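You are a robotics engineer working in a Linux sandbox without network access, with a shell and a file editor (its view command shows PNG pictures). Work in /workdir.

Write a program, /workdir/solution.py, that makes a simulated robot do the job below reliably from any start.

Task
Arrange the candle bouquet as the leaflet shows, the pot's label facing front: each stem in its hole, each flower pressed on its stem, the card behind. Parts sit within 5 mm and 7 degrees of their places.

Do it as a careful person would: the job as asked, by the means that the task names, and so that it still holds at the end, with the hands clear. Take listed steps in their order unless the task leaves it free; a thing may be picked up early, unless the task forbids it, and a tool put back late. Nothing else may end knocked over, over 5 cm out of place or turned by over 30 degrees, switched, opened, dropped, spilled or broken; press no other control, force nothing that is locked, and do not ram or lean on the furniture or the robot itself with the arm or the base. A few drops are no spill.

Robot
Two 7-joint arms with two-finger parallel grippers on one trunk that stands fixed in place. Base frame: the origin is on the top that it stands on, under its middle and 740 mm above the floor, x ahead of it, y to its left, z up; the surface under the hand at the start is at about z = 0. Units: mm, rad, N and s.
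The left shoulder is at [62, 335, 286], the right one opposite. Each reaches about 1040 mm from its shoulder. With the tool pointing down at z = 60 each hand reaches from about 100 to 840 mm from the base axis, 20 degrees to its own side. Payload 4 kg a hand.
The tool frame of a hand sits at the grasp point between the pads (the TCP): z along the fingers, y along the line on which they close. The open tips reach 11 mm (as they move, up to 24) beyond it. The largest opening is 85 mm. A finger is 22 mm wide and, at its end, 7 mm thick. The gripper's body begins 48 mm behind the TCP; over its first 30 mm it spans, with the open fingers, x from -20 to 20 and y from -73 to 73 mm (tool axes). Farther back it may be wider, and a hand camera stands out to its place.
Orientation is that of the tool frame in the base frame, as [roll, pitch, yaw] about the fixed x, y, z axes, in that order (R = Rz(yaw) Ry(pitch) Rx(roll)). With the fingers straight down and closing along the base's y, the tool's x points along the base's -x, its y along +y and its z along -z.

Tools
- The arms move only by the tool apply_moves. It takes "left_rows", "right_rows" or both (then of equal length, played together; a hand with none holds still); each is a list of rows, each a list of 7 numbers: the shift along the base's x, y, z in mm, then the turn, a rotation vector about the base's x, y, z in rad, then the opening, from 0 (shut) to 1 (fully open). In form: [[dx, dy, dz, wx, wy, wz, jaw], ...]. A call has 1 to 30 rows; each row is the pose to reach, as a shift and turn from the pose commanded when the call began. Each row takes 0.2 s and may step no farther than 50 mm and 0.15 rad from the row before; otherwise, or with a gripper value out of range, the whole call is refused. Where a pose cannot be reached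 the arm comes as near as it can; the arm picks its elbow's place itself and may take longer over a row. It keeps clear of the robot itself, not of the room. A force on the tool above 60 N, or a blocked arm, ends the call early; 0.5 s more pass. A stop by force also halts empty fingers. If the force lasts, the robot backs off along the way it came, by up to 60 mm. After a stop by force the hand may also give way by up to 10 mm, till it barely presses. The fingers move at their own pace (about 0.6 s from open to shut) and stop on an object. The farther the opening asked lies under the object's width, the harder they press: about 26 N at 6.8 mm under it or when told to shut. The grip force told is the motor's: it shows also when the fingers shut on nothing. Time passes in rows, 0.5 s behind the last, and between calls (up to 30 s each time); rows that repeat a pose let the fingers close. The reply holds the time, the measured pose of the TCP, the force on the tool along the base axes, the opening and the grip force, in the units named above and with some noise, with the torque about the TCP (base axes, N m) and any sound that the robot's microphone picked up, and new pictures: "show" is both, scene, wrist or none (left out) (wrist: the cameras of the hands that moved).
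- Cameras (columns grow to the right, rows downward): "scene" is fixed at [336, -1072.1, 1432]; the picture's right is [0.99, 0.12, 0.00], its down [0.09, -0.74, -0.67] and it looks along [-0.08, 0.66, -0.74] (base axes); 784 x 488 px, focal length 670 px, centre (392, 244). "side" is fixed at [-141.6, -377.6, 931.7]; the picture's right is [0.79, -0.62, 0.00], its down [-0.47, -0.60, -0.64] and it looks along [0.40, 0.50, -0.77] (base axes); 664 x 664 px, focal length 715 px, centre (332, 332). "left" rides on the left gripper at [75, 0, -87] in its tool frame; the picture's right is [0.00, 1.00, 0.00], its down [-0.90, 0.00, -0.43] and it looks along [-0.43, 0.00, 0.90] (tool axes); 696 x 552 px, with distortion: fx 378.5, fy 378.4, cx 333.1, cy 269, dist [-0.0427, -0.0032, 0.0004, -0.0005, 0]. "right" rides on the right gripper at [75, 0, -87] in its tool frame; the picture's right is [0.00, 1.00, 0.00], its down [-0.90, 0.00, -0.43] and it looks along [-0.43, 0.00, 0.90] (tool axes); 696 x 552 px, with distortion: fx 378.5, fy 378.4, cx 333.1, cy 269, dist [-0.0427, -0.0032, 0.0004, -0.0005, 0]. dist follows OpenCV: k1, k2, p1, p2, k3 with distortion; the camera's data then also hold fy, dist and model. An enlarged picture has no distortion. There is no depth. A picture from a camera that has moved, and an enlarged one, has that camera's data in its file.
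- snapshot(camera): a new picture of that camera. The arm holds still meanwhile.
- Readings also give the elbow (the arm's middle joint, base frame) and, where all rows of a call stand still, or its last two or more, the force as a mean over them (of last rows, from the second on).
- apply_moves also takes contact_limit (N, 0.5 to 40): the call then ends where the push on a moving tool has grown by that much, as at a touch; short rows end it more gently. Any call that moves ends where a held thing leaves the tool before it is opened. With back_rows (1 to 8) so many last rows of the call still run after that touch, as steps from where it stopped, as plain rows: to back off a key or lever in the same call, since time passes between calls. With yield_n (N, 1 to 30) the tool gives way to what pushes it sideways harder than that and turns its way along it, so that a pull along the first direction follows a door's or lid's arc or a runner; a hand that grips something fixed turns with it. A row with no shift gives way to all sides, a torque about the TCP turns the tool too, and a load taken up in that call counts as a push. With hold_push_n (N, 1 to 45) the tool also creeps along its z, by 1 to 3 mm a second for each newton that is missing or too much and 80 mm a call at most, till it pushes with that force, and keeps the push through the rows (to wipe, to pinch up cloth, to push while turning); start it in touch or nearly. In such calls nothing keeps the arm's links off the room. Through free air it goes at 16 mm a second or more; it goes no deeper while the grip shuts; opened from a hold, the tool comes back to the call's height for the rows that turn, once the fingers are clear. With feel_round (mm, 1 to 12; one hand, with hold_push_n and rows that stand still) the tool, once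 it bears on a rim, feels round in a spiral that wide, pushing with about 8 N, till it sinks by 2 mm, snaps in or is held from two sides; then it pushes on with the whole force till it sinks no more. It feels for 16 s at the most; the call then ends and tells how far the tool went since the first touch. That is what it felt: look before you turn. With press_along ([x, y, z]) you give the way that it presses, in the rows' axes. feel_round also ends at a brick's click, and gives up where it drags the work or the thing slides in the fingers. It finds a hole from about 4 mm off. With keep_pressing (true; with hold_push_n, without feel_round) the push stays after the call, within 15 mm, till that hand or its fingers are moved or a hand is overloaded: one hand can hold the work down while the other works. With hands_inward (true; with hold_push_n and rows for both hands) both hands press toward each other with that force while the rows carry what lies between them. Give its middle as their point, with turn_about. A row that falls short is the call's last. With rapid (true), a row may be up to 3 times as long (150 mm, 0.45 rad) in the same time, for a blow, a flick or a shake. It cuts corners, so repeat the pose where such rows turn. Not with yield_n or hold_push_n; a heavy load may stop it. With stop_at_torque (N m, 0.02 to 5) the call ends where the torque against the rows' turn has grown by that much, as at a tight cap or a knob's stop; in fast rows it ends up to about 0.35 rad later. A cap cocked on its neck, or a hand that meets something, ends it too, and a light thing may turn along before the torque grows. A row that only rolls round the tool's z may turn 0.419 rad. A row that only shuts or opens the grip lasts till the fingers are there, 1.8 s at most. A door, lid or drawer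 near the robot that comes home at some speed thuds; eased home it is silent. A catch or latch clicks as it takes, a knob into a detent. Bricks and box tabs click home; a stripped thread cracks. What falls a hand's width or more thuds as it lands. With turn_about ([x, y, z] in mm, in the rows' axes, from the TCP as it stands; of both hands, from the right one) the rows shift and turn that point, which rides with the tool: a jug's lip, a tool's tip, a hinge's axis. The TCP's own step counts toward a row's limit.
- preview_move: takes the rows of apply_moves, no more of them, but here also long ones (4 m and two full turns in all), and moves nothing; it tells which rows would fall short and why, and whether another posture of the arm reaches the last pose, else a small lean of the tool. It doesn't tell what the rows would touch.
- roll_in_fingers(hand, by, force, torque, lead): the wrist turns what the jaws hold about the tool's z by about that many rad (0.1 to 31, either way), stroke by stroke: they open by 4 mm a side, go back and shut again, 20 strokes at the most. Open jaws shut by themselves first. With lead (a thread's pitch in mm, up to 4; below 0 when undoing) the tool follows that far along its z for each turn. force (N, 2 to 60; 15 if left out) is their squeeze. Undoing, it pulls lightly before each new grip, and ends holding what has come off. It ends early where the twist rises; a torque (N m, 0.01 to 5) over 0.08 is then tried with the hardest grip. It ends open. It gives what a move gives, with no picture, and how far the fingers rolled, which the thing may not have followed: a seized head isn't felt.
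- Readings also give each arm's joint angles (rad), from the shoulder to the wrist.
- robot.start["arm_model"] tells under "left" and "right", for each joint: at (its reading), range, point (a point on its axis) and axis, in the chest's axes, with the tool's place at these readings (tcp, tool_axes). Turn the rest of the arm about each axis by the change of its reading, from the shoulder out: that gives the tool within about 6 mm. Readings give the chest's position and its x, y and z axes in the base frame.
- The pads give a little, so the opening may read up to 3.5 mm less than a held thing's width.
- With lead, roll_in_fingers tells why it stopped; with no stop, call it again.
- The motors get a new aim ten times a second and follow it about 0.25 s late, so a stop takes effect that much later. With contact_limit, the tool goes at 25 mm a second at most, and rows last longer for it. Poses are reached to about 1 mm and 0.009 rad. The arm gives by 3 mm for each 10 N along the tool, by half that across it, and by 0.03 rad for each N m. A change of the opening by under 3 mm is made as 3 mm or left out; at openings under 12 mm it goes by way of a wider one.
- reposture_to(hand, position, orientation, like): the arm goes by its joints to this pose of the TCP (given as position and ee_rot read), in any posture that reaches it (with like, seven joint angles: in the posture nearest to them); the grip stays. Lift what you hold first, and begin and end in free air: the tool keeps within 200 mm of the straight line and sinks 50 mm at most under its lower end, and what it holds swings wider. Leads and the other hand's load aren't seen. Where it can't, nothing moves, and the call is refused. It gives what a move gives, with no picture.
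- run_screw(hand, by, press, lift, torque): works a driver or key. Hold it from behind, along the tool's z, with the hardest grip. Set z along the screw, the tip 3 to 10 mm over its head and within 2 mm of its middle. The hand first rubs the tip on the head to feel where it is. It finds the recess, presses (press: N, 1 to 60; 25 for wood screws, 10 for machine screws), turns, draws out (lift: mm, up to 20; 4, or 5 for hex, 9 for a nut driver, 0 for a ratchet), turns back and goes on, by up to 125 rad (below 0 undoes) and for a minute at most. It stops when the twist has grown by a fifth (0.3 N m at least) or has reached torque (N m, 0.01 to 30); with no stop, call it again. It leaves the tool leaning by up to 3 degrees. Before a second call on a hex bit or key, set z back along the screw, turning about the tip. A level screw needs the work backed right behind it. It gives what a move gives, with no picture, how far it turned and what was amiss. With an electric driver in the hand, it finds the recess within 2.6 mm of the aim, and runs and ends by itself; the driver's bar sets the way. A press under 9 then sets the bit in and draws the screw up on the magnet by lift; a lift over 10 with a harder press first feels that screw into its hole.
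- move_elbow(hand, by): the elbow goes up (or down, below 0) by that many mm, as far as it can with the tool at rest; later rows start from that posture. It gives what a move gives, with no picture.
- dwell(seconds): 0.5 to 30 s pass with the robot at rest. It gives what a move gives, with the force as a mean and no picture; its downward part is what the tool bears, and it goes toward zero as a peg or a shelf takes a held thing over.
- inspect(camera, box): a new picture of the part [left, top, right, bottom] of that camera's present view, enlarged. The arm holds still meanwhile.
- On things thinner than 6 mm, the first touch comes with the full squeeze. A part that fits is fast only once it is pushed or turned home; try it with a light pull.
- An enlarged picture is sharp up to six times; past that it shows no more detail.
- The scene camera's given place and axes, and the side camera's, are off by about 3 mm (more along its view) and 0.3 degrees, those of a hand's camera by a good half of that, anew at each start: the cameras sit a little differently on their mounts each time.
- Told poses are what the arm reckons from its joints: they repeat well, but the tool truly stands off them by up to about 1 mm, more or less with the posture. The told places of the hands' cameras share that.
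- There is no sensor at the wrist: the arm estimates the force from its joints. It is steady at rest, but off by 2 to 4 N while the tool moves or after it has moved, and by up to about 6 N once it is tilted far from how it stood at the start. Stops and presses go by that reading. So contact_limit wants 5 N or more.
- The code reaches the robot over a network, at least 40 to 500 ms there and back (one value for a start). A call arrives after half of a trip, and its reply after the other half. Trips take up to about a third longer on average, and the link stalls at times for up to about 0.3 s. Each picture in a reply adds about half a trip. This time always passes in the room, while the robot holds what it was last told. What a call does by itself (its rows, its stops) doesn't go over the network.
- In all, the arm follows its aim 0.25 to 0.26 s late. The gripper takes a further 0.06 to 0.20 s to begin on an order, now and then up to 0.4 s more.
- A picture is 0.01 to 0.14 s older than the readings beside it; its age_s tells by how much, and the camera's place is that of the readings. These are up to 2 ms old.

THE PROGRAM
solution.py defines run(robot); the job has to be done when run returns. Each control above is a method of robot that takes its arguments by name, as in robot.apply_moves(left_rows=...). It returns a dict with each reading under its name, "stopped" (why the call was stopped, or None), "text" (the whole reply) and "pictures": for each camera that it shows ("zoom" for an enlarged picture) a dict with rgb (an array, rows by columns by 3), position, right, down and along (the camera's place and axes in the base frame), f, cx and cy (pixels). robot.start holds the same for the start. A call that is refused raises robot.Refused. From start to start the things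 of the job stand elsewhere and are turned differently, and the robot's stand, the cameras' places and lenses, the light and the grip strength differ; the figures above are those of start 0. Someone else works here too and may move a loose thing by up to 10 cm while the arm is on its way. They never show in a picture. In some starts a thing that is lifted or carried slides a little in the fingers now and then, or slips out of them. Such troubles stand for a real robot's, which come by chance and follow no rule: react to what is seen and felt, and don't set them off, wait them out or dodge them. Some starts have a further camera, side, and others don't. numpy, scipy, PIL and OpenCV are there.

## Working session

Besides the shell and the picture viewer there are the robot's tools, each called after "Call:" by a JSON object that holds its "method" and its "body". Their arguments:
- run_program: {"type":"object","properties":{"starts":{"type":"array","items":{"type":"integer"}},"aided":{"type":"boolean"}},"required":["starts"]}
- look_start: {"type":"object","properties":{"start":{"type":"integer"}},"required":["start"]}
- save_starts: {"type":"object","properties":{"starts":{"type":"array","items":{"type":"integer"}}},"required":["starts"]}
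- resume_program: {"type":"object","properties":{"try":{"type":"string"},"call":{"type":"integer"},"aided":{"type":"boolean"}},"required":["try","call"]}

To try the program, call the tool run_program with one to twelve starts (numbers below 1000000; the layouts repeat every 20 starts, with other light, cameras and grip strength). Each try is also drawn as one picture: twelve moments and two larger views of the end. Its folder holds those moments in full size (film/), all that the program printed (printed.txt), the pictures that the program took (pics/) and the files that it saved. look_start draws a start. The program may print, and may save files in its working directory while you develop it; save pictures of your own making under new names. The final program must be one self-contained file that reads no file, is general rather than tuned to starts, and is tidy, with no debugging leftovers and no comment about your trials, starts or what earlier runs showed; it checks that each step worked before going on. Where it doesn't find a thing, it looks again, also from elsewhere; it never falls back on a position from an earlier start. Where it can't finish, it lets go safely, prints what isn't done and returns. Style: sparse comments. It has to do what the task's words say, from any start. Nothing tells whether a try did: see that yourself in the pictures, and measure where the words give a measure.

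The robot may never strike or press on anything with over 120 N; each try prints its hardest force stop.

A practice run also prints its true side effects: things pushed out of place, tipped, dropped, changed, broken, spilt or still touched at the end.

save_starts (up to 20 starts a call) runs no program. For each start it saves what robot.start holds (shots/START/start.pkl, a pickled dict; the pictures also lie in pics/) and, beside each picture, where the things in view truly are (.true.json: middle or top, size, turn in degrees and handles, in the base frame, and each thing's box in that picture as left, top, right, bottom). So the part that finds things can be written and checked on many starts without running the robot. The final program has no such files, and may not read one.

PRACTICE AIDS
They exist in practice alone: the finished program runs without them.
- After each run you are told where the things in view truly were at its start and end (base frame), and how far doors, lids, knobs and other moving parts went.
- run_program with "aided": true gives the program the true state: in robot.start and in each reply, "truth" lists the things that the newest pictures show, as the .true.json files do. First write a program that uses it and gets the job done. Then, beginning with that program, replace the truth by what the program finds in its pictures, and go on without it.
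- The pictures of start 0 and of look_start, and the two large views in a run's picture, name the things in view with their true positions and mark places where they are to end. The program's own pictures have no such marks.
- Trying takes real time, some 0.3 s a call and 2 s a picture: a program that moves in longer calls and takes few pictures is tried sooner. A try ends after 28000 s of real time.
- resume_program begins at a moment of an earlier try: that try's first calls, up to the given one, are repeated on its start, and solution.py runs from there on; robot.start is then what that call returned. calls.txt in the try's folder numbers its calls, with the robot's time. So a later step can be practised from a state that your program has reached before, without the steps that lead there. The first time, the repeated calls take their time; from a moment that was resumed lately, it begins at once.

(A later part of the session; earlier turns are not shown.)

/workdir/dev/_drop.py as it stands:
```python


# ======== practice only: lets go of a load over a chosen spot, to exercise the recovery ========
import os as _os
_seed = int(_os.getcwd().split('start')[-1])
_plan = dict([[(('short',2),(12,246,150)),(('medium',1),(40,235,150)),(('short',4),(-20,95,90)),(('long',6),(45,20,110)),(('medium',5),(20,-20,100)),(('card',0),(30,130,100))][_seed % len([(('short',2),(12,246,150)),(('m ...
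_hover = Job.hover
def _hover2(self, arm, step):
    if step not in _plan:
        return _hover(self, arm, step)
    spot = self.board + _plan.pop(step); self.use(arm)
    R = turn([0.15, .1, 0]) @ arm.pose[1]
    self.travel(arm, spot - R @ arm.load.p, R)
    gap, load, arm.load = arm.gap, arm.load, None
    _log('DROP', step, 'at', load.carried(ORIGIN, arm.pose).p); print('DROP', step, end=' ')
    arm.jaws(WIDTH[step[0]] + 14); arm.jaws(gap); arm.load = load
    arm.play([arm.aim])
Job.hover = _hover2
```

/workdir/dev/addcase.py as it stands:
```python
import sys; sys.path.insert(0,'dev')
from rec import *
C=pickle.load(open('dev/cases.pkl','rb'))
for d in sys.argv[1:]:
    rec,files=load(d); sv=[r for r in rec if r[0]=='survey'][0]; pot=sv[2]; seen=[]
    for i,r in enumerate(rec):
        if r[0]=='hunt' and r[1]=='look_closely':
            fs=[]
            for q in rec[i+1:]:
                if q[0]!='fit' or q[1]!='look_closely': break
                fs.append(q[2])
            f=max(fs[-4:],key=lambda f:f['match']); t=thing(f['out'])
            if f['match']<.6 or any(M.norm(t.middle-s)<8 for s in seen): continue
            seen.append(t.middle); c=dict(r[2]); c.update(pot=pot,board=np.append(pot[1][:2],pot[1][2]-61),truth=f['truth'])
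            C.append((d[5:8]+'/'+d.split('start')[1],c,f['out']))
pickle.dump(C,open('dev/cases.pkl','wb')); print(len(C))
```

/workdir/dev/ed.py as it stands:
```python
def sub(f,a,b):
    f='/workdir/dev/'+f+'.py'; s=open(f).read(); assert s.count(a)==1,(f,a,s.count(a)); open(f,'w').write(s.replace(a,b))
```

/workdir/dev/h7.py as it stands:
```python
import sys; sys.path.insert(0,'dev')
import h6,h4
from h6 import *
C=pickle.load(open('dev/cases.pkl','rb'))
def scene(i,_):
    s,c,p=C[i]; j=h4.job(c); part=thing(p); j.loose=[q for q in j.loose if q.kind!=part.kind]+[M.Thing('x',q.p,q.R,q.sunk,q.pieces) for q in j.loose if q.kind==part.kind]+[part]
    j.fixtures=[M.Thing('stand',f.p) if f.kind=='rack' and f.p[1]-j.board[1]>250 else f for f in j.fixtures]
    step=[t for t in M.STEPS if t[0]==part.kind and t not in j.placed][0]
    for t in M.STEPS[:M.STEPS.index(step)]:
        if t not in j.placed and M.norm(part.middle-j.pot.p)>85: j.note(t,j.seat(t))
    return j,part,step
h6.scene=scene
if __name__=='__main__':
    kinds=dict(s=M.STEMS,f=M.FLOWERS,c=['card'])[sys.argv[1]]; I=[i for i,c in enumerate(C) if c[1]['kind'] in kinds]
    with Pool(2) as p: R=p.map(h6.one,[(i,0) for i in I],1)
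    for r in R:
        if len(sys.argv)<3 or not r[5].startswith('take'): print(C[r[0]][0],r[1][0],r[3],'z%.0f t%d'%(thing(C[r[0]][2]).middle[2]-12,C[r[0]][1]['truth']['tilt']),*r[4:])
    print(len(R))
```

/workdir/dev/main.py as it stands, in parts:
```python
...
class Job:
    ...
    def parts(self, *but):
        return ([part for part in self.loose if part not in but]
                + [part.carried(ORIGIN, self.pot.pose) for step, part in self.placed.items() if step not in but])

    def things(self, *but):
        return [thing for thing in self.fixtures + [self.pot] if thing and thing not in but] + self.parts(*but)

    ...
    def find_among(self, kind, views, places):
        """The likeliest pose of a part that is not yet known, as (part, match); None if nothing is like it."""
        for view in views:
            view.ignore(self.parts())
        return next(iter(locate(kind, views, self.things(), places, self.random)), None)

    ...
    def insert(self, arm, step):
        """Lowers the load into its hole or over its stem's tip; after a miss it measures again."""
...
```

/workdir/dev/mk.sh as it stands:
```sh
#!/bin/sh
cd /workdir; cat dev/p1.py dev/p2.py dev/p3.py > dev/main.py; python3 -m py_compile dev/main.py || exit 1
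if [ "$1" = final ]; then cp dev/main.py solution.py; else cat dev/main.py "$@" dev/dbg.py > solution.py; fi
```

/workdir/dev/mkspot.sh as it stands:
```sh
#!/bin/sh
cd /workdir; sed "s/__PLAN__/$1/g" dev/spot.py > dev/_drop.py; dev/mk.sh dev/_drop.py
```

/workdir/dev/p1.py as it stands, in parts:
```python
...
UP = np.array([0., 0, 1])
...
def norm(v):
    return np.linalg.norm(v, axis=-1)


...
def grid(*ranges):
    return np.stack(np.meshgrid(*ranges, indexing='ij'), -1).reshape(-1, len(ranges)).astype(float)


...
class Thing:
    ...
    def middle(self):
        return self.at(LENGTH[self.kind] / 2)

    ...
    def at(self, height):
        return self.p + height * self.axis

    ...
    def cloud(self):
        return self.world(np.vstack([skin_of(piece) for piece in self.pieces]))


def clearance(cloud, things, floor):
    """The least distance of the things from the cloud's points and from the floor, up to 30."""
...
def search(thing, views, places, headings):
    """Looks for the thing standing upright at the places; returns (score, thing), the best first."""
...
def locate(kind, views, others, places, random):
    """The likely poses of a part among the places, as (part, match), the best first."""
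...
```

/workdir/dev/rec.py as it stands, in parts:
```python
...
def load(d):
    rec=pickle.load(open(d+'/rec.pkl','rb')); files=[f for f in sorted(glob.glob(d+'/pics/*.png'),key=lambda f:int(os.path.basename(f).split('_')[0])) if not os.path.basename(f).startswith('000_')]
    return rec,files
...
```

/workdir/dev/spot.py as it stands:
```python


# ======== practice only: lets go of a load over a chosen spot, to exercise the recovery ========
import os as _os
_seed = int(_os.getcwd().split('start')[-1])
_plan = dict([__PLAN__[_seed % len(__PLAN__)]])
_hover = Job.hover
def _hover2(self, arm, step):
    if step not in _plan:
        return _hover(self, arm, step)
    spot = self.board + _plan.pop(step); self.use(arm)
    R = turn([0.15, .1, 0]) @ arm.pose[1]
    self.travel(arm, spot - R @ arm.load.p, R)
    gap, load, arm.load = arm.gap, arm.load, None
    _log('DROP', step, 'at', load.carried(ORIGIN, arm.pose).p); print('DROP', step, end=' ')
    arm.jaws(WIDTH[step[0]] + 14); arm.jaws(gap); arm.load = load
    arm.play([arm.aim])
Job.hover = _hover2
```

```bash
cd /workdir; python3 - <<'EOF'
import sys; sys.path.insert(0,'dev')
from ed import sub
sub('p3','''            back, across = ((part.middle - part.cloud()) @ way).max() + 20, np.cross(UP, way)
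            start, slack = (part.at(148), 0) if part.kind == 'card' else (part.middle - back * way, 11)
''','''            across = np.cross(UP, way)
            back = (behind[abs(behind @ across) < 15] @ way).max() + 20
            start, slack = (part.at(148), 0) if part.kind == 'card' else (part.middle - back * way, 15)
''')
sub('p3','''        standing = cloud[cloud[:, 2] > part.bottom + 4]
''','''        standing, behind = cloud[cloud[:, 2] > part.bottom + 4], part.middle - part.cloud()
''')
EOF
dev/mk.sh; python3 dev/addcase.py runs/030_start60; OMP_NUM_THREADS=1 timeout 560 python3 dev/h7.py s x | grep -v '022/37 m' | grep -E 'cannot|030/|029/|027/'
for s in 61 65; do grep -E 'MISHAP|hand_over|set_down|take \[|check_load' runs/030_start$s/log.txt | awk '$1>'$([ $s = 61 ] && echo 500 || echo 800) | head -14 | cut -c1-130; done
```

```text
71
029/58 short [12, 246] z5 t90 -144 push l [-34.  -9.] lean 14 7
029/59 medium [105, -23] z37 t134 1 push r [ -0. -85.] lean 0 2
029/59 medium [79, 102] z3 t90 101 push l [35.  0.] lean 0 5
027/31 medium [0, 236] z5 t90 -168 push l [-35.   0.] lean 0 8
030/60 short [52, 237] z3 t90 -36 push l [-35.   0.] lean 0 6
030/60 short [-28, 45] z60 t0 83 it cannot be reached 31
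030/60 short [38, 222] z3 t90 -32 push l [-35.   0.] lean 0 8
030/60 short [32, 216] z3 t90 -18 push l [-55.   0.] lean 0 9
 512.8   fit check_load medium pic [61] moved [-1.5  0.7 -0.6] tilt 0.7 match 85 err [ 0.6 -0.3 -0.6] 1 0.3s
 528.2 take ['left']
 541.5 hand_over ['left']
 547.4   fit check_load medium pic [65] moved [0. 0. 0.] tilt 45.1 match 0 err [9.3 2.1 1.8] 41 0.0s
 547.4   fit check_load medium pic [65] moved [0. 0. 0.] tilt 45.1 match 0 err [9.3 2.1 1.8] 41 0.0s
 547.4 MISHAP in check_load it is not seen in the fingers
 561.6 set_down ['left']
 579.0 MISHAP in hover it has to be taken another way
 701.9 take ['left']
 713.8 hand_over ['left']
 716.6 set_down ['left']
 733.3 MISHAP in hover it has to be taken another way
 855.3 take ['left']
 867.4 hand_over ['left']
 858.3 MISHAP in find_fallen the card was not found
1037.1 take ['right']
1050.9 hand_over ['right']
1065.0   fit check_load card pic [108] moved [-0.4 -0.2  0.7] tilt 44.2 match 100 err [-0.6 -1.5  0.7] 46 0.2s
1067.0 set_down ['right']
1086.3 MISHAP in hover it has to be taken another way
1224.3 take ['left']
1238.9 hand_over ['left']
1246.2   fit check_load card pic [122] moved [ 1.  -1.1 -0.3] tilt 43.8 match 94 err [ 1.   3.  -2.3] 45 0.2s
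1273.1   fit check_load card pic [123] moved [-0.6 -0.2  0.9] tilt 0.3 match 98 err [-1.1 -0.7 -1.1] 0 0.3s
```

```bash
cd /workdir; python3 - <<'EOF'
import sys; sys.path.insert(0,'dev')
from ed import sub
sub('p3','''        return next(iter(locate(kind, views, self.things(), places, self.random)), None)
''','''        for part, match in locate(kind, views, self.things(), places, self.random):
            if clearance(part.middle[None], self.parts(), -np.inf) > 2:
                return part, match
        return None, 0
''')
sub('p3','''as (part, match); None if nothing is like it."""''','''as (part or None, match)."""''')
sub('p3','''grid(reach, reach, reach)) or (None, 0)''','''grid(reach, reach, reach))''')
sub('p3','''self.find_among(kind, views, places) or (None, 0)''','''self.find_among(kind, views, places)''')
EOF
dev/mkspot.sh "[(('short',2),(12,246,150)),(('tulip',5),(45,-30,120)),(('rose',6),(50,-10,170)),(('daisy',4),(-20,-110,90)),(('tulip',1),(10,10,130)),(('rose',6),(30,-100,170))]"
```

```text
(no output)
```

Call:
{"method": "run_program", "body": {"starts": [60,67,68,69,70,71], "aided": true}}

```text
start 60: the program ran to its end; ended at 1818 s after 560 calls; force stops 0; side effects: none; picture: runs/031_start60/film.png
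truly, at the start (base frame, mm): long stem middle [438.0, 220.0, 78.0], turned -90.0 degrees; medium stem middle [339.0, 221.0, 63.0], turned -90.0 degrees; medium stem middle [389.0, 221.0, 63.0], turned -90.0 degrees; short stem middle [240.0, 220.0, 48.0], turned -90.0 degrees; short stem middle [190.0, 220.0, 48.0], turned -90.0 degrees; short stem middle [290.0, 220.0, 48.0], turned -90.0 degrees; card pick middle [317.0, 328.0, 98.0], turned -90.0 degrees; wax rose middle [315.0, -270.0, 49.0], turned -90.0 degrees; wax tulip middle [410.0, -270.0, 51.0], turned -90.0 degrees; wax tulip middle [220.0, -175.0, 51.0], turned -90.0 degrees; wax daisy middle [220.0, -270.0, 45.0], turned -90.0 degrees; wax rose middle [410.0, -175.0, 49.0], turned -90.0 degrees; wax daisy middle [315.0, -175.0, 45.0], turned -90.0 degrees; flower pot middle [315.0, 30.0, 44.0], turned -90.0 degrees; bouquet leaflet middle [585.0, 30.0, 133.0], turned -90.0 degrees; pale work board middle [315.0, 30.0, 19.0], turned -90.0 degrees
truly, at the end (base frame, mm): long stem middle [438.0, 220.0, 78.0], turned -90.0 degrees; medium stem middle [339.0, 221.0, 63.0], turned -90.0 degrees; medium stem middle [389.0, 221.0, 63.0], turned -90.0 degrees; short stem middle [259.0, 30.0, 73.0], turned -103.0 degrees; short stem middle [287.0, 78.0, 73.0], turned -98.0 degrees; short stem middle [318.0, 242.0, 16.0], turned 82.0 degrees; card pick middle [318.0, 329.0, 98.0], turned -90.0 degrees; wax rose middle [315.0, -270.0, 49.0], turned -90.0 degrees; wax tulip middle [410.0, -270.0, 51.0], turned -90.0 degrees; wax tulip middle [220.0, -175.0, 51.0], turned -90.0 degrees; wax daisy middle [220.0, -270.0, 45.0], turned -90.0 degrees; wax rose middle [410.0, -175.0, 49.0], turned -90.0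 degrees; wax daisy middle [315.0, -175.0, 45.0], turned -90.0 degrees
DROP ('short', 2) [213 hover] short stem at hole 2: it slipped out of the fingers
[366 push_free] short stem at hole 4: it cannot be reached
[516 pick] short stem at hole 4: it had to be pushed free
[656 pick] short stem at hole 4: it had to be pushed free
[810 pick] short stem at hole 4: it had to be pushed free
[936 push_free] short stem at hole 4: it cannot be reached
[1084 push_free] short stem at hole 4: it cannot be reached
[1212 push_free] short stem at hole 4: it cannot be reached
[1439 find_fallen] short stem at hole 4: the short stem was not found
[1573 push_free] short stem at hole 4: it cannot be reached
[1792 find_fallen] short stem at hole 4: the short stem was not found
Not done: short stem at hole 4, rose at hole 3, daisy at hole 2, daisy at hole 4, medium stem at hole 1, medium stem at hole 5, tulip at hole 1, tulip at hole 5, long stem at hole 6, rose at hole 6, card at hole 0
t 1818.3 pics 165 cpu 751 MB 418

start 67: the program ran to its end; ended at 984 s after 467 calls; force stops 0; side effects: rose4 broken; daisy5 broken; picture: runs/031_start67/film.png
truly, at the start (base frame, mm): long stem middle [488.0, 170.0, 78.0], turned -90.0 degrees; medium stem middle [389.0, 171.0, 63.0], turned -90.0 degrees; medium stem middle [439.0, 171.0, 63.0], turned -90.0 degrees; short stem middle [290.0, 170.0, 48.0], turned -90.0 degrees; short stem middle [240.0, 170.0, 48.0], turned -90.0 degrees; short stem middle [340.0, 170.0, 48.0], turned -90.0 degrees; card pick middle [367.0, 279.0, 98.0], turned -90.0 degrees; wax rose middle [365.0, -320.0, 49.0], turned -90.0 degrees; wax tulip middle [460.0, -320.0, 51.0], turned -90.0 degrees; wax tulip middle [270.0, -225.0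, 51.0], turned -90.0 degrees; wax daisy middle [270.0, -320.0, 45.0], turned -90.0 degrees; wax rose middle [460.0, -225.0, 49.0], turned -90.0 degrees; wax daisy middle [365.0, -225.0, 45.0], turned -90.0 degrees; flower pot middle [365.0, -20.0, 44.0], turned -90.0 degrees; bouquet leaflet middle [635.0, -20.0, 133.0], turned -90.0 degrees; pale work board middle [365.0, -20.0, 19.0], turned -90.0 degrees
truly, at the end (base frame, mm): long stem middle [366.0, -20.0, 103.0], turned -57.0 degrees; medium stem middle [392.0, 29.0, 88.0], turned -94.0 degrees; medium stem middle [392.0, -69.0, 88.0], turned -94.0 degrees; short stem middle [308.0, -20.0, 73.0], turned -92.0 degrees; short stem middle [338.0, -69.0, 73.0], turned -88.0 degrees; short stem middle [337.0, 29.0, 73.0], turned -88.0 degrees; card pick middle [420.0, -22.0, 123.0], turned -90.0 degrees; wax rose middle [368.0, -19.0, 182.0], turned -91.0 degrees; wax tulip middle [390.0, -69.0, 154.0], turned -174.0 degrees; wax tulip middle [390.0, 29.0, 154.0], turned -81.0 degrees; wax daisy middle [339.0, -69.0, 118.0], turned -89.0 degrees; wax rose middle [307.0, -20.0, 122.0], turned -93.0 degrees; wax daisy middle [336.0, 30.0, 118.0], turned -90.0 degrees
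DROP ('tulip', 5) [479 hover] tulip at hole 5: it slipped out of the fingers
[682 pick] long stem at hole 6: the arm was stopped on its way
[683 withdraw] long stem at hole 6: the arm was stopped on its way
[684 withdraw] long stem at hole 6: the arm was stopped on its way
The bouquet is arranged.
t 983.5 pics 113 cpu 232 MB 418

start 68: the program ran to its end; ended at 1954 s after 598 calls; force stops 0; side effects: none; picture: runs/031_start68/film.png
truly, at the start (base frame, mm): long stem middle [488.0, 20.0, 78.0], turned -90.0 degrees; medium stem middle [389.0, 21.0, 63.0], turned -90.0 degrees; medium stem middle [439.0, 21.0, 63.0], turned -90.0 degrees; short stem middle [290.0, 20.0, 48.0], turned -90.0 degrees; short stem middle [240.0, 20.0, 48.0], turned -90.0 degrees; short stem middle [340.0, 20.0, 48.0], turned -90.0 degrees; card pick middle [367.0, 129.0, 98.0], turned -90.0 degrees; wax rose middle [365.0, -470.0, 49.0], turned -90.0 degrees; wax tulip middle [460.0, -470.0, 51.0], turned -90.0 degrees; wax tulip middle [270.0, -375.0, 51.0], turned -90.0 degrees; wax daisy middle [270.0, -470.0, 45.0], turned -90.0 degrees; wax rose middle [460.0, -375.0, 49.0], turned -90.0 degrees; wax daisy middle [365.0, -375.0, 45.0], turned -90.0 degrees; bouquet leaflet middle [635.0, -170.0, 133.0], turned -90.0 degrees; flower pot middle [365.0, -170.0, 44.0], turned -90.0 degrees; pale work board middle [365.0, -170.0, 19.0], turned -90.0 degrees
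truly, at the end (base frame, mm): long stem middle [364.0, -172.0, 103.0], turned -76.0 degrees; medium stem middle [393.0, -121.0, 88.0], turned -115.0 degrees; medium stem middle [394.0, -218.0, 88.0], turned -94.0 degrees; short stem middle [308.0, -170.0, 73.0], turned -89.0 degrees; short stem middle [337.0, -219.0, 73.0], turned -73.0 degrees; short stem middle [337.0, -121.0, 73.0], turned -99.0 degrees; card pick middle [371.0, 129.0, 97.0], turned -90.0 degrees; wax rose middle [379.0, -159.0, 91.0], turned 165.0 degrees; wax tulip middle [396.0, -217.0, 154.0], turned -93.0 degrees; wax tulip middle [394.0, -118.0, 154.0], turned -100.0 degrees; wax daisy middle [337.0, -221.0, 118.0], turned -89.0 degrees; wax rose middle [306.0, -170.0, 122.0], turned -96.0 degrees; wax daisy middle [339.0, -121.0, 118.0], turned -91.0 degrees
DROP ('rose', 6) [619 hover] rose at hole 6: it slipped out of the fingers
[774 push_free] rose at hole 6: it cannot be reached
[930 push_free] rose at hole 6: it cannot be reached
[1078 push_free] rose at hole 6: it cannot be reached
[1228 push_free] rose at hole 6: it cannot be reached
[1380 push_free] rose at hole 6: it cannot be reached
[1518 push_free] rose at hole 6: it cannot be reached
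[1659 push_free] rose at hole 6: it cannot be reached
[1801 push_free] rose at hole 6: it cannot be reached
[1954 push_free] rose at hole 6: it cannot be reached
Not done: rose at hole 6, card at hole 0
t 1954.3 pics 178 cpu 737 MB 408

start 69: the program ran to its end; ended at 1602 s after 631 calls; force stops 0; side effects: none; picture: runs/031_start69/film.png
truly, at the start (base frame, mm): long stem middle [438.0, 70.0, 78.0], turned -90.0 degrees; medium stem middle [339.0, 71.0, 63.0], turned -90.0 degrees; medium stem middle [389.0, 71.0, 63.0], turned -90.0 degrees; short stem middle [240.0, 70.0, 48.0], turned -90.0 degrees; short stem middle [190.0, 70.0, 48.0], turned -90.0 degrees; short stem middle [290.0, 70.0, 48.0], turned -90.0 degrees; card pick middle [317.0, 178.0, 98.0], turned -90.0 degrees; wax rose middle [315.0, -420.0, 49.0], turned -90.0 degrees; wax tulip middle [410.0, -420.0, 51.0], turned -90.0 degrees; wax tulip middle [220.0, -325.0, 51.0], turned -90.0 degrees; wax daisy middle [220.0, -420.0, 45.0], turned -90.0 degrees; wax rose middle [410.0, -325.0, 49.0], turned -90.0 degrees; wax daisy middle [315.0, -325.0, 45.0], turned -90.0 degrees; bouquet leaflet middle [585.0, -120.0, 133.0], turned -90.0 degrees; flower pot middle [315.0, -120.0, 44.0], turned -90.0 degrees; pale work board middle [315.0, -120.0, 19.0], turned -90.0 degrees
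truly, at the end (base frame, mm): long stem middle [317.0, -120.0, 103.0], turned -86.0 degrees; medium stem middle [342.0, -72.0, 88.0], turned -88.0 degrees; medium stem middle [344.0, -168.0, 88.0], turned -85.0 degrees; short stem middle [259.0, -121.0, 73.0], turned -92.0 degrees; short stem middle [287.0, -169.0, 73.0], turned -90.0 degrees; short stem middle [287.0, -71.0, 73.0], turned -73.0 degrees; card pick middle [371.0, -120.0, 123.0], turned -90.0 degrees; wax rose middle [319.0, -120.0, 182.0], turned -90.0 degrees; wax tulip middle [344.0, -168.0, 154.0], turned -88.0 degrees; wax tulip middle [339.0, -72.0, 154.0], turned -81.0 degrees; wax daisy middle [286.0, -170.0, 118.0], turned -93.0 degrees; wax rose middle [258.0, -122.0, 122.0], turned -90.0 degrees; wax daisy middle [287.0, -69.0, 118.0], turned -89.0 degrees
DROP ('daisy', 4) [363 hover] daisy at hole 4: it slipped out of the fingers
[486 pick] daisy at hole 4: it had to be pushed free
[620 pick] daisy at hole 4: it had to be pushed free
[770 pick] daisy at hole 4: it had to be pushed free
[916 pick] daisy at hole 4: it had to be pushed free
[1086 review] daisy at hole 4: the arm was stopped on its way
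The bouquet is arranged.
t 1601.9 pics 159 cpu 407 MB 413

start 70: the program ran to its end; ended at 1649 s after 585 calls; force stops 0; side effects: none; picture: runs/031_start70/film.png
truly, at the start (base frame, mm): long stem middle [438.0, 120.0, 78.0], turned -90.0 degrees; medium stem middle [339.0, 121.0, 63.0], turned -90.0 degrees; medium stem middle [389.0, 121.0, 63.0], turned -90.0 degrees; short stem middle [240.0, 120.0, 48.0], turned -90.0 degrees; short stem middle [190.0, 120.0, 48.0], turned -90.0 degrees; short stem middle [290.0, 120.0, 48.0], turned -90.0 degrees; card pick middle [317.0, 228.0, 98.0], turned -90.0 degrees; wax rose middle [315.0, -370.0, 49.0], turned -90.0 degrees; wax tulip middle [410.0, -370.0, 51.0], turned -90.0 degrees; wax tulip middle [220.0, -275.0, 51.0], turned -90.0 degrees; wax daisy middle [220.0, -370.0, 45.0], turned -90.0 degrees; wax rose middle [410.0, -275.0, 49.0], turned -90.0 degrees; wax daisy middle [315.0, -275.0, 45.0], turned -90.0 degrees; bouquet leaflet middle [585.0, -70.0, 133.0], turned -90.0 degrees; flower pot middle [315.0, -70.0, 44.0], turned -90.0 degrees; pale work board middle [315.0, -70.0, 19.0], turned -90.0 degrees
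truly, at the end (base frame, mm): long stem middle [438.0, 120.0, 78.0], turned -90.0 degrees; medium stem middle [344.0, -21.0, 88.0], turned -90.0 degrees; medium stem middle [343.0, -119.0, 88.0], turned -86.0 degrees; short stem middle [260.0, -70.0, 73.0], turned -99.0 degrees; short stem middle [287.0, -119.0, 73.0], turned -87.0 degrees; short stem middle [286.0, -21.0, 73.0], turned -85.0 degrees; card pick middle [321.0, 228.0, 97.0], turned -91.0 degrees; wax rose middle [315.0, -370.0, 49.0], turned -90.0 degrees; wax tulip middle [410.0, -370.0, 51.0], turned -90.0 degrees; wax tulip middle [303.0, -47.0, 90.0], turned -149.0 degrees; wax daisy middle [286.0, -120.0, 118.0], turned -90.0 degrees; wax rose middle [261.0, -70.0, 122.0], turned -94.0 degrees; wax daisy middle [285.0, -22.0, 118.0], turned -84.0 degrees
DROP ('tulip', 1) [393 hover] tulip at hole 1: it slipped out of the fingers
[533 pick] tulip at hole 1: it had to be pushed free
[684 pick] tulip at hole 1: it had to be pushed free
[834 pick] tulip at hole 1: it had to be pushed free
[977 pick] tulip at hole 1: it had to be pushed free
[1113 push_free] tulip at hole 1: it cannot be reached
[1259 push_free] tulip at hole 1: it cannot be reached
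[1396 push_free] tulip at hole 1: it cannot be reached
[1511 push_free] tulip at hole 1: it cannot be reached
[1649 push_free] tulip at hole 1: it cannot be reached
Not done: tulip at hole 1, tulip at hole 5, long stem at hole 6, rose at hole 6, card at hole 0
t 1648.7 pics 164 cpu 621 MB 413

start 71: the program ran to its end; ended at 1011 s after 424 calls; force stops 0; side effects: none; picture: runs/031_start71/film.png
truly, at the start (base frame, mm): long stem middle [488.0, 170.0, 78.0], turned -90.0 degrees; medium stem middle [389.0, 171.0, 63.0], turned -90.0 degrees; medium stem middle [439.0, 171.0, 63.0], turned -90.0 degrees; short stem middle [290.0, 170.0, 48.0], turned -90.0 degrees; short stem middle [240.0, 170.0, 48.0], turned -90.0 degrees; short stem middle [340.0, 170.0, 48.0], turned -90.0 degrees; card pick middle [367.0, 279.0, 98.0], turned -90.0 degrees; wax rose middle [365.0, -320.0, 49.0], turned -90.0 degrees; wax tulip middle [460.0, -320.0, 51.0], turned -90.0 degrees; wax tulip middle [270.0, -225.0, 51.0], turned -90.0 degrees; wax daisy middle [270.0, -320.0, 45.0], turned -90.0 degrees; wax rose middle [460.0, -225.0, 49.0], turned -90.0 degrees; wax daisy middle [365.0, -225.0, 45.0], turned -90.0 degrees; flower pot middle [365.0, -20.0, 44.0], turned -90.0 degrees; bouquet leaflet middle [635.0, -20.0, 133.0], turned -90.0 degrees; pale work board middle [365.0, -20.0, 19.0], turned -90.0 degrees
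truly, at the end (base frame, mm): long stem middle [366.0, -20.0, 103.0], turned -81.0 degrees; medium stem middle [392.0, 28.0, 88.0], turned -91.0 degrees; medium stem middle [392.0, -69.0, 88.0], turned -79.0 degrees; short stem middle [308.0, -20.0, 73.0], turned -87.0 degrees; short stem middle [337.0, -69.0, 73.0], turned -104.0 degrees; short stem middle [338.0, 29.0, 73.0], turned -90.0 degrees; card pick middle [421.0, -22.0, 123.0], turned -90.0 degrees; wax rose middle [368.0, -21.0, 182.0], turned 135.0 degrees; wax tulip middle [390.0, -71.0, 154.0], turned -90.0 degrees; wax tulip middle [389.0, 28.0, 154.0], turned -80.0 degrees; wax daisy middle [337.0, -71.0, 118.0], turned -90.0 degrees; wax rose middle [307.0, -20.0, 122.0], turned -92.0 degrees; wax daisy middle [339.0, 29.0, 118.0], turned -88.0 degrees
DROP ('rose', 6) [579 hover] rose at hole 6: it slipped out of the fingers
[743 pick] rose at hole 6: it had to be pushed free
The bouquet is arranged.
t 1011.2 pics 107 cpu 245 MB 418
```

```bash
cd /workdir; awk '$1>640 && $1<700' runs/031_start67/log.txt | grep -v ' fit ' | cut -c1-230 | tail -32; grep -n 'crack\|broke\|crunch' runs/031_start67/log.txt | head -3 | cut -c1-200
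```

```text
 646.0     . r 4 [381.7 -67.6 200.4] F [ 2.1  1.9 -2.4] g 34.4 16.4 q [ 1.   0.5 -0.4  2.4  1.6  1.2  0.4] 
 646.0 hover ['right', ('tulip', 5)]
 647.8     . r 5 [381.5 -68.  329.1] F [ 1.7  1.3 -0.6] g 34.4 15.9 q [ 0.9  0.1 -0.5  2.2  1.2  1.1  1. ] 
 648.6     . r 1 [381.  -66.2 329.5] F [ 0.9  1.7 -0.7] g 34.4 16.6 q [ 0.9  0.2 -0.5  2.1  1.2  1.2  1. ] 
 650.2     . r 5 [380.6 -67.2 189.4] F [ 2.7  0.  -0.5] g 34.4 16.5 q [ 1.   0.5 -0.4  2.3  1.5  1.2  0.4] 
 652.5     . r 1 [381.7 -68.3 172.6] F [1.7 2.  1.5] g 34.4 17.0 q [ 1.   0.6 -0.4  2.4  1.6  1.2  0.3] 
 654.7     . r 7 [382.1 -67.2 164. ] F [ 0.4 -1.3  1.3] g 34.4 16.3 q [ 1.   0.6 -0.4  2.4  1.6  1.2  0.3] ['stopped in row 7 (right hand): the force on the tool changed by as muc']
 656.1     . r 4 [382.  -67.9 199.5] F [ 2.1  1.9 -0.9] g 34.4 16.2 q [ 1.   0.5 -0.4  2.3  1.5  1.2  0.4] 
 656.1 hover ['right', ('tulip', 5)]
 660.4     . r 5 [381.  -67.9 349.9] F [ 0.6  2.1 -1.1] g 34.4 16.7 q [ 0.9  0.1 -0.5  2.1  1.2  1.2  1.1] 
 665.1     . r 19 [403.8 -78.7 348.9] F [-0.2  1.4 -0.4] g 34.4 17.3 q [ 2.6 -0.8  2.   1.4  2.9 -1.5  1.8] 
 666.7     . r 5 [403.9 -78.4 189.4] F [-1.9  1.1  0.2] g 34.4 16.6 q [ 2.7 -1.   2.2  1.6  3.  -1.2  2.1] 
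 669.3     . r 1 [404.  -80.4 172.9] F [-1.5  1.3  0.2] g 34.4 16.5 q [ 2.7 -1.   2.2  1.6  3.  -1.2  2.1] 
 671.4     . r 7 [404.2 -80.5 157.9] F [-2.   2.6  0.6] g 34.4 16.3 q [ 2.7 -1.   2.3  1.6  2.9 -1.2  2.1] 
 671.4 press ['right', ('tulip', 5)]
 672.2     . r 1 [402.9 -80.  157.5] F [-2.1  1.1  0.1] g 34.4 16.4 q [ 2.7 -1.   2.3  1.6  2.9 -1.2  2.1] 
 673.6     . r 4 [403.2 -79.7 153.9] F [-1.8  1.8  8.1] g 34.4 16.6 q [ 2.7 -1.   2.3  1.6  2.9 -1.2  2.1] 
 674.6     . r 2 [403.2 -78.9 152.7] F [-1.9  1.2 11.4] g 34.4 16.6 q [ 2.7 -1.1  2.3  1.6  2.9 -1.2  2.1] ['heard: snap']
 675.5     . r 1 [403.2 -79.6 153.4] F [-2.2  2.1  0.1] g 34.4 16.6 q [ 2.7 -1.   2.3  1.6  2.9 -1.2  2.1] 
 676.9     . r 3 [403.5 -78.8 153.3] F [-1.9  2.3  0.7] g 51.2 0.0 q [ 2.7 -1.   2.3  1.6  2.9 -1.2  2.1] 
 678.5     . r 5 [403.5 -79.4 236.6] F [ 0.3  1.6 -1.4] g 51.2 0.0 q [ 2.7 -0.9  2.2  1.6  2.9 -1.3  2.1] 
 678.5 do [('long', 6)]
 678.5 pick [('long', 6)]
 682.2     . r 15 [ 408.9 -277.1  349.8] F [0.6 2.1 0.9] g 51.2 0.1 q [ 3.1 -0.3  3.   1.4  3.1 -1.7  2.9] ['right hand out of reach, approached as far as the arm can: row 12 (row']
 682.2 MISHAP in pick the arm was stopped on its way
 682.2 withdraw []
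 683.0     . r 4 [ 409.4 -283.6  352.5] F [1.3 3.2 0.2] g 51.2 0.1 q [ 3.  -0.3  3.   1.4  3.1 -1.7  2.9] ['right hand out of reach, approached as far as the arm can: row 1 (row ']
 683.0 MISHAP in withdraw the arm was stopped on its way
 683.0 withdraw []
 684.1     . r 4 [ 408.8 -298.2  362.1] F [-0.7  2.5  0.2] g 51.2 0.1 q [ 3.  -0.2  3.   1.5  3.1 -1.7  3. ] ['right hand out of reach, approached as far as the arm can: row 2 (row ']
 684.1 MISHAP in withdraw the arm was stopped on its way
 684.1 withdraw []
```

```bash
cd /workdir; awk '$1>620 && $1<647' runs/031_start67/log.txt | grep -v 'fit look' | cut -c1-170 | tail -22; echo ...; awk '$1>683.5 && $1<705' runs/031_start67/log.txt | cut -c1-150 | head; echo; python3 - <<'EOF'
import re,pickle,numpy as np
d='/workdir/runs/031_start67'
for l in open(d+'/log.txt'):
    m=re.search(r'F \[([^\]]*)\] g ([\d.]+) ([\d.]+)',l)
    if m and (np.linalg.norm(np.array(m[1].split(),float))>9 or (float(m[3])>22 and float(m[2])>20)) or 'heard' in l: print(l[:95].strip(), l[l.rfind("['"):].strip()[:40] if "['" in l else '')
T=[r for r in pickle.load(open(d+'/rec.pkl','rb')) if r[0]=='pic' and r[3]]
print([x for x in T[-1][3] if 'rose' in x['name']][0])
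EOF
```

```text
 627.1     . r 8 [ 478.4 -111.5  320.7] F [1.2 2.4 1.9] g 34.0 17.4 q [ 0.9  0.8  0.4  0.9  0.2  1.9 -1.7] 
 631.7     . r 20 [435.6 -90.8 320.3] F [0.8 1.  0.4] g 34.0 17.3 q [ 0.7  0.4 -0.1  1.3  0.2  1.6 -0.1] 
 636.3     . r 20 [391.8 -69.2 320.8] F [ 3.5  2.4 -0.5] g 34.0 17.8 q [ 0.9  0.3 -0.4  1.8  1.   1.4  1. ] 
 638.0     . r 5 [380.5 -64.2 320.8] F [ 0.6 -0.3 -0.5] g 34.0 17.5 q [ 0.9  0.1 -0.5  2.2  1.3  1.1  1. ] 
 640.2     . r 5 [381.1 -64.5 190.5] F [ 2.5  2.7 -0.3] g 34.4 16.1 q [ 1.   0.5 -0.4  2.4  1.6  1.2  0.3] 
 640.2   fit check_load tulip pic [74] moved [-0.4  4.6  1.2] tilt 2.2 match 94 err [-1.2 -0.1 -0.2] 1 0.4s
 640.2   fit track_pot pot pic [75] moved [-0.4  0.  -0. ] tilt 0.0 match 85 err [ 1.6  0.5 28.9] 0 0.2s
 640.2   fit check_placed medium pic [76] moved [-0.2  0.  -0.4] tilt 0.6 match 61 err [ 1.9  0.  -0.4] 0 0.2s
 642.5     . r 1 [382.2 -68.2 172.3] F [2.3 1.  0.1] g 34.4 16.7 q [ 1.   0.6 -0.4  2.4  1.6  1.2  0.3] 
 644.6     . r 7 [382.6 -67.7 164.2] F [2.1 1.6 1.2] g 34.4 16.8 q [ 1.   0.6 -0.4  2.4  1.7  1.2  0.3] ['stopped in row 7 (right hand): the force on the tool changed by 
 646.0     . r 4 [381.7 -67.6 200.4] F [ 2.1  1.9 -2.4] g 34.4 16.4 q [ 1.   0.5 -0.4  2.4  1.6  1.2  0.4] 
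 646.0 hover ['right', ('tulip', 5)]
...
 684.1     . r 4 [ 408.8 -298.2  362.1] F [-0.7  2.5  0.2] g 51.2 0.1 q [ 3.  -0.2  3.   1.5  3.1 -1.7  3. ] ['right hand out of reach, approached as 
 684.1 MISHAP in withdraw the arm was stopped on its way
 684.1 withdraw []
 700.8     . r 0 [ 408.5 -298.7  361.9] F [1.3 1.2 0.4] g 51.2 0.1 q [ 0.2  0.2  0.2  1.5 -0.1  1.7 -0.1] 
 702.2     . r 3 [ 412.2 -349.7  390.2] F [0.  1.8 0.9] g 51.2 0.1 q [ 0.1  0.1  0.2  1.5 -0.   1.6  0.1] 
 702.2 recover []
 702.2 find_pot []
 704.2     . l 3 [400.3 180.5 390. ] F [ 0.5 -1.3 -0.5] g 85.2 0.1 q [ 0.6  0.1  0.3  1.4 -0.   1.6 -0.4] 

274.7     . r 3 [ 462.  -225.8   61.1] F [ 0.2 -0.5  3. ] g 38.4 22.1 q [-0.   0.8 -0.2  1.6 - 
280.1     . r 9 [307.8 -18.7 170.3] F [-0.3  0.9 -0.1] g 38.8 22.8 q [ 0.4  0.5 -0.3  1.8 -0.2 
282.3     . r 1 [311.2 -20.3 152.5] F [-0.2  1.1 -0.2] g 38.8 23.4 q [ 0.4  0.5 -0.3  1.8 -0.2 
284.3     . r 7 [311.5 -20.5 137.8] F [-1.5 -0.4  2. ] g 38.8 22.9 q [ 0.4  0.5 -0.3  1.8 -0.2 
285.1     . r 1 [311.2 -21.4 137.4] F [-1.7 -0.4  1.6] g 38.8 23.1 q [ 0.4  0.5 -0.3  1.8 -0.2 
286.5     . r 4 [311.5 -20.4 133.4] F [-1.7  0.4  8.6] g 38.8 22.8 q [ 0.4  0.6 -0.3  1.8 -0.2 ['heard: snap']
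287.3     . r 1 [311.6 -20.4 133.9] F [-1.7  0.1  2.3] g 38.8 22.9 q [ 0.4  0.6 -0.3  1.8 -0.2 
315.9     . r 3 [ 365.7 -225.    57.3] F [-0.3  1.1  2.1] g 39.2 22.1 q [ 0.2  0.7 -0.4  1.9 
317.3     . r 4 [ 366.  -225.6   93.6] F [ 0.   2.  -0.7] g 39.2 22.1 q [ 0.2  0.7 -0.4  1.9 
319.5     . r 4 [ 365.8 -225.4  194. ] F [0.1 1.4 0.9] g 39.2 22.7 q [ 0.1  0.5 -0.4  1.8  0.3 
329.9     . r 2 [338.1  29.4 131. ] F [-1.1  1.6  8.7] g 39.2 17.1 q [ 0.7  0.8 -0.4  1.3  0.2 ['heard: snap']
352.2     . r 3 [ 269.5 -319.7   57.5] F [0.4 1.2 3.4] g 42.8 22.7 q [-0.2  0.5 -0.1  2.3 -0.2 
364.5     . r 2 [338.4 -68.6 130.2] F [-1.9  2.2  8.4] g 43.6 17.7 q [ 0.3  0.6 -0.2  1.8 -0.3 ['heard: snap']
437.9     . r 4 [ 273.3 -226.6   98.2] F [-0.1  0.1  1.1] g 32.4 22.8 q [ 0.1  0.5 -0.1  2.2 - 
439.9     . r 3 [ 273.3 -226.7  178.7] F [0.5 0.7 1.2] g 32.4 22.2 q [ 0.   0.3 -0.1  2.1 -0.2 
442.3     . r 9 [392.6  29.  200.2] F [-0.9 -1.2  0.8] g 32.8 23.4 q [ 0.5  0.7 -0.3  1.3 -0.2 
444.6     . r 1 [394.3  28.6 183.7] F [0.9 2.1 0.8] g 32.8 23.4 q [ 0.5  0.7 -0.2  1.3 -0.1  1 
446.6     . r 7 [393.9  28.8 168.9] F [0.9 2.2 0.5] g 32.8 23.7 q [ 0.5  0.7 -0.2  1.4 -0.1  1 
447.4     . r 1 [395.   28.4 168.7] F [0.5 2.5 0. ] g 32.8 24.0 q [ 0.5  0.7 -0.2  1.4 -0.1  1 
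448.8     . r 4 [395.7  28.7 165. ] F [-0.1  1.4  5.5] g 32.8 23.6 q [ 0.5  0.7 -0.2  1.4 -0.1 
449.8     . r 2 [394.3  29.  164.1] F [-0.4  0.8  9.2] g 32.8 24.3 q [ 0.5  0.7 -0.2  1.4 -0.1 ['heard: snap']
450.6     . r 1 [393.9  28.6 165. ] F [-0.2  0.9  0.4] g 32.8 23.8 q [ 0.5  0.7 -0.2  1.4 -0.1 
674.6     . r 2 [403.2 -78.9 152.7] F [-1.9  1.2 11.4] g 34.4 16.6 q [ 2.7 -1.1  2.3  1.6  2.9 ['heard: snap']
878.4     . r 3 [ 366.7 -319.6   60.9] F [2.  0.2 1. ] g 40.0 22.8 q [ 0.4  0.6 -0.   2.2  0.7 
879.8     . r 4 [ 366.5 -319.1   97.4] F [ 1.4  0.1 -1.2] g 40.0 22.5 q [ 0.4  0.5 -0.1  2.2 
885.5     . r 10 [365.  -18.9 236.9] F [0.9 1.2 0.2] g 40.0 22.8 q [ 0.8  0.6 -0.3  1.3  0.3 
886.3     . r 1 [365.4 -19.9 229.9] F [0.3 0.7 3. ] g 40.4 23.2 q [ 0.8  0.6 -0.3  1.4  0.3  1 
888.6     . r 1 [365.8 -18.8 213.9] F [ 0.3 -0.5  1. ] g 40.4 24.2 q [ 0.8  0.6 -0.3  1.4  0.4 
890.6     . r 7 [366.1 -18.7 198.9] F [1.3 1.5 1.1] g 40.4 24.5 q [ 0.8  0.6 -0.2  1.4  0.4  1 
891.5     . r 1 [366.2 -18.7 199.3] F [1.5 1.8 1.2] g 40.4 23.9 q [ 0.8  0.6 -0.2  1.4  0.4  1 
892.9     . r 4 [366.2 -18.8 194.5] F [1.1 2.5 6.9] g 40.4 23.9 q [ 0.8  0.6 -0.2  1.4  0.4  1 
893.9     . r 2 [366.6 -18.4 194.2] F [0.4 2.4 8.8] g 40.4 23.8 q [ 0.8  0.6 -0.2  1.4  0.4  1 
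894.9     . r 2 [366.6 -18.5 193.5] F [ 1.1  2.8 11.1] g 40.4 24.5 q [ 0.8  0.6 -0.2  1.4  0.4 ['heard: snap']
899.1     . r 18 [366.8 -18.5 193.4] F [ 0.2 -0.1 12.4] g 40.4 23.9 q [ 0.8  0.6 -0.2  1.4  0. 
899.9     . r 1 [366.8 -18.5 194.3] F [-0.1  0.2  1.7] g 40.4 24.3 q [ 0.8  0.6 -0.2  1.4  0.4 
{'name': 'wax rose', 'centre': [368.0, -19.0, 182.0], 'size': [43.0, 43.0, 49.0], 'yaw': -91.0, 'tilt': 1, 'foot_top_z': [156.0, 207.0]}
```

```bash
cd /workdir; head -2 runs/031_start67/calls.txt | cut -c1-120; python3 - <<'EOF'
import re
L=[l for l in open('/workdir/runs/031_start67/calls.txt')]
for t in (277,290,334,480,640.5,657,684.5,703):
    for l in L:
        m=re.findall(r'[\d.]+',l)
        try:
            if float(re.search(r'([\d.]+) s',l)[1])>=t: print(t,l.strip()[:70]); break
        except Exception: pass
EOF
printf 'def run(robot):\n    pass\n' > solution.py
```

```text
1 5.2 s apply_moves
2 6.8 s apply_moves
277 120 277.7 s apply_moves
290 131 290.3 s apply_moves
334 163 334.0 s apply_moves
480 266 480.9 s apply_moves
640.5 317 641.0 s inspect
657 331 660.4 s apply_moves
684.5 349 700.8 s reposture_to
703 351 704.2 s apply_moves
```

Call:
{"method": "resume_program", "body": {"try": "runs/031_start67", "call": 317}}

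```text
start 67: the program ran to its end; ended at 641 s after 0 calls; force stops 0; side effects: rose4 broken; daisy5 broken; tulip1 is still touched; picture: runs/032_start67/film.png
truly, at the start (base frame, mm): long stem middle [488.0, 170.0, 78.0], turned -90.0 degrees; medium stem middle [389.0, 171.0, 63.0], turned -90.0 degrees; medium stem middle [439.0, 171.0, 63.0], turned -90.0 degrees; short stem middle [290.0, 170.0, 48.0], turned -90.0 degrees; short stem middle [240.0, 170.0, 48.0], turned -90.0 degrees; short stem middle [340.0, 170.0, 48.0], turned -90.0 degrees; card pick middle [367.0, 279.0, 98.0], turned -90.0 degrees; wax rose middle [365.0, -320.0, 49.0], turned -90.0 degrees; wax tulip middle [460.0, -320.0, 51.0], turned -90.0 degrees; wax tulip middle [270.0, -225.0, 51.0], turned -90.0 degrees; wax daisy middle [270.0, -320.0, 45.0], turned -90.0 degrees; wax rose middle [460.0, -225.0, 49.0], turned -90.0 degrees; wax daisy middle [365.0, -225.0, 45.0], turned -90.0 degrees; flower pot middle [365.0, -20.0, 44.0], turned -90.0 degrees; bouquet leaflet middle [635.0, -20.0, 133.0], turned -90.0 degrees; pale work board middle [365.0, -20.0, 19.0], turned -90.0 degrees
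truly, at the end (base frame, mm): long stem middle [488.0, 170.0, 78.0], turned -90.0 degrees; medium stem middle [392.0, 29.0, 88.0], turned -95.0 degrees; medium stem middle [393.0, -68.0, 88.0], turned -94.0 degrees; short stem middle [308.0, -20.0, 73.0], turned -92.0 degrees; short stem middle [338.0, -69.0, 73.0], turned -88.0 degrees; short stem middle [337.0, 29.0, 73.0], turned -87.0 degrees; card pick middle [371.0, 279.0, 97.0], turned -90.0 degrees; wax rose middle [365.0, -320.0, 49.0], turned -90.0 degrees; wax tulip middle [396.0, -65.0, 191.0], turned 55.0 degrees; wax tulip middle [390.0, 29.0, 154.0], turned -81.0 degrees; wax daisy middle [339.0, -69.0, 118.0], turned -89.0 degrees; wax rose middle [307.0, -19.0, 122.0], turned -94.0 degrees; wax daisy middle [336.0, 30.0, 118.0], turned -90.0 degrees; flower pot middle [365.0, -20.0, 44.0], turned -90.0 degrees; pale work board middle [365.0, -20.0, 19.0], turned -90.0 degrees; bouquet leaflet middle [635.0, -20.0, 133.0], turned -90.0 degrees
```

Call:
{"method": "resume_program", "body": {"try": "runs/031_start67", "call": 266}}

```text
start 67: the program ran to its end; ended at 481 s after 0 calls; force stops 0; side effects: rose4 broken; daisy5 broken; picture: runs/033_start67/film.png
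truly, at the start (base frame, mm): long stem middle [488.0, 170.0, 78.0], turned -90.0 degrees; medium stem middle [389.0, 171.0, 63.0], turned -90.0 degrees; medium stem middle [439.0, 171.0, 63.0], turned -90.0 degrees; short stem middle [290.0, 170.0, 48.0], turned -90.0 degrees; short stem middle [240.0, 170.0, 48.0], turned -90.0 degrees; short stem middle [340.0, 170.0, 48.0], turned -90.0 degrees; card pick middle [367.0, 279.0, 98.0], turned -90.0 degrees; wax rose middle [365.0, -320.0, 49.0], turned -90.0 degrees; wax tulip middle [460.0, -320.0, 51.0], turned -90.0 degrees; wax tulip middle [270.0, -225.0, 51.0], turned -90.0 degrees; wax daisy middle [270.0, -320.0, 45.0], turned -90.0 degrees; wax rose middle [460.0, -225.0, 49.0], turned -90.0 degrees; wax daisy middle [365.0, -225.0, 45.0], turned -90.0 degrees; flower pot middle [365.0, -20.0, 44.0], turned -90.0 degrees; bouquet leaflet middle [635.0, -20.0, 133.0], turned -90.0 degrees; pale work board middle [365.0, -20.0, 19.0], turned -90.0 degrees
truly, at the end (base frame, mm): long stem middle [488.0, 170.0, 78.0], turned -90.0 degrees; medium stem middle [392.0, 29.0, 88.0], turned -95.0 degrees; medium stem middle [393.0, -68.0, 88.0], turned -94.0 degrees; short stem middle [308.0, -20.0, 73.0], turned -92.0 degrees; short stem middle [338.0, -69.0, 73.0], turned -88.0 degrees; short stem middle [337.0, 29.0, 73.0], turned -87.0 degrees; card pick middle [371.0, 279.0, 97.0], turned -91.0 degrees; wax rose middle [365.0, -320.0, 49.0], turned -90.0 degrees; wax tulip middle [478.0, -112.0, 30.0], turned -167.0 degrees; wax tulip middle [390.0, 29.0, 154.0], turned -81.0 degrees; wax daisy middle [339.0, -69.0, 118.0], turned -89.0 degrees; wax rose middle [307.0, -19.0, 122.0], turned -94.0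 degrees; wax daisy middle [336.0, 30.0, 118.0], turned -90.0 degrees; flower pot middle [365.0, -20.0, 44.0], turned -90.0 degrees; pale work board middle [365.0, -20.0, 19.0], turned -90.0 degrees; bouquet leaflet middle [635.0, -20.0, 133.0], turned -90.0 degrees
```

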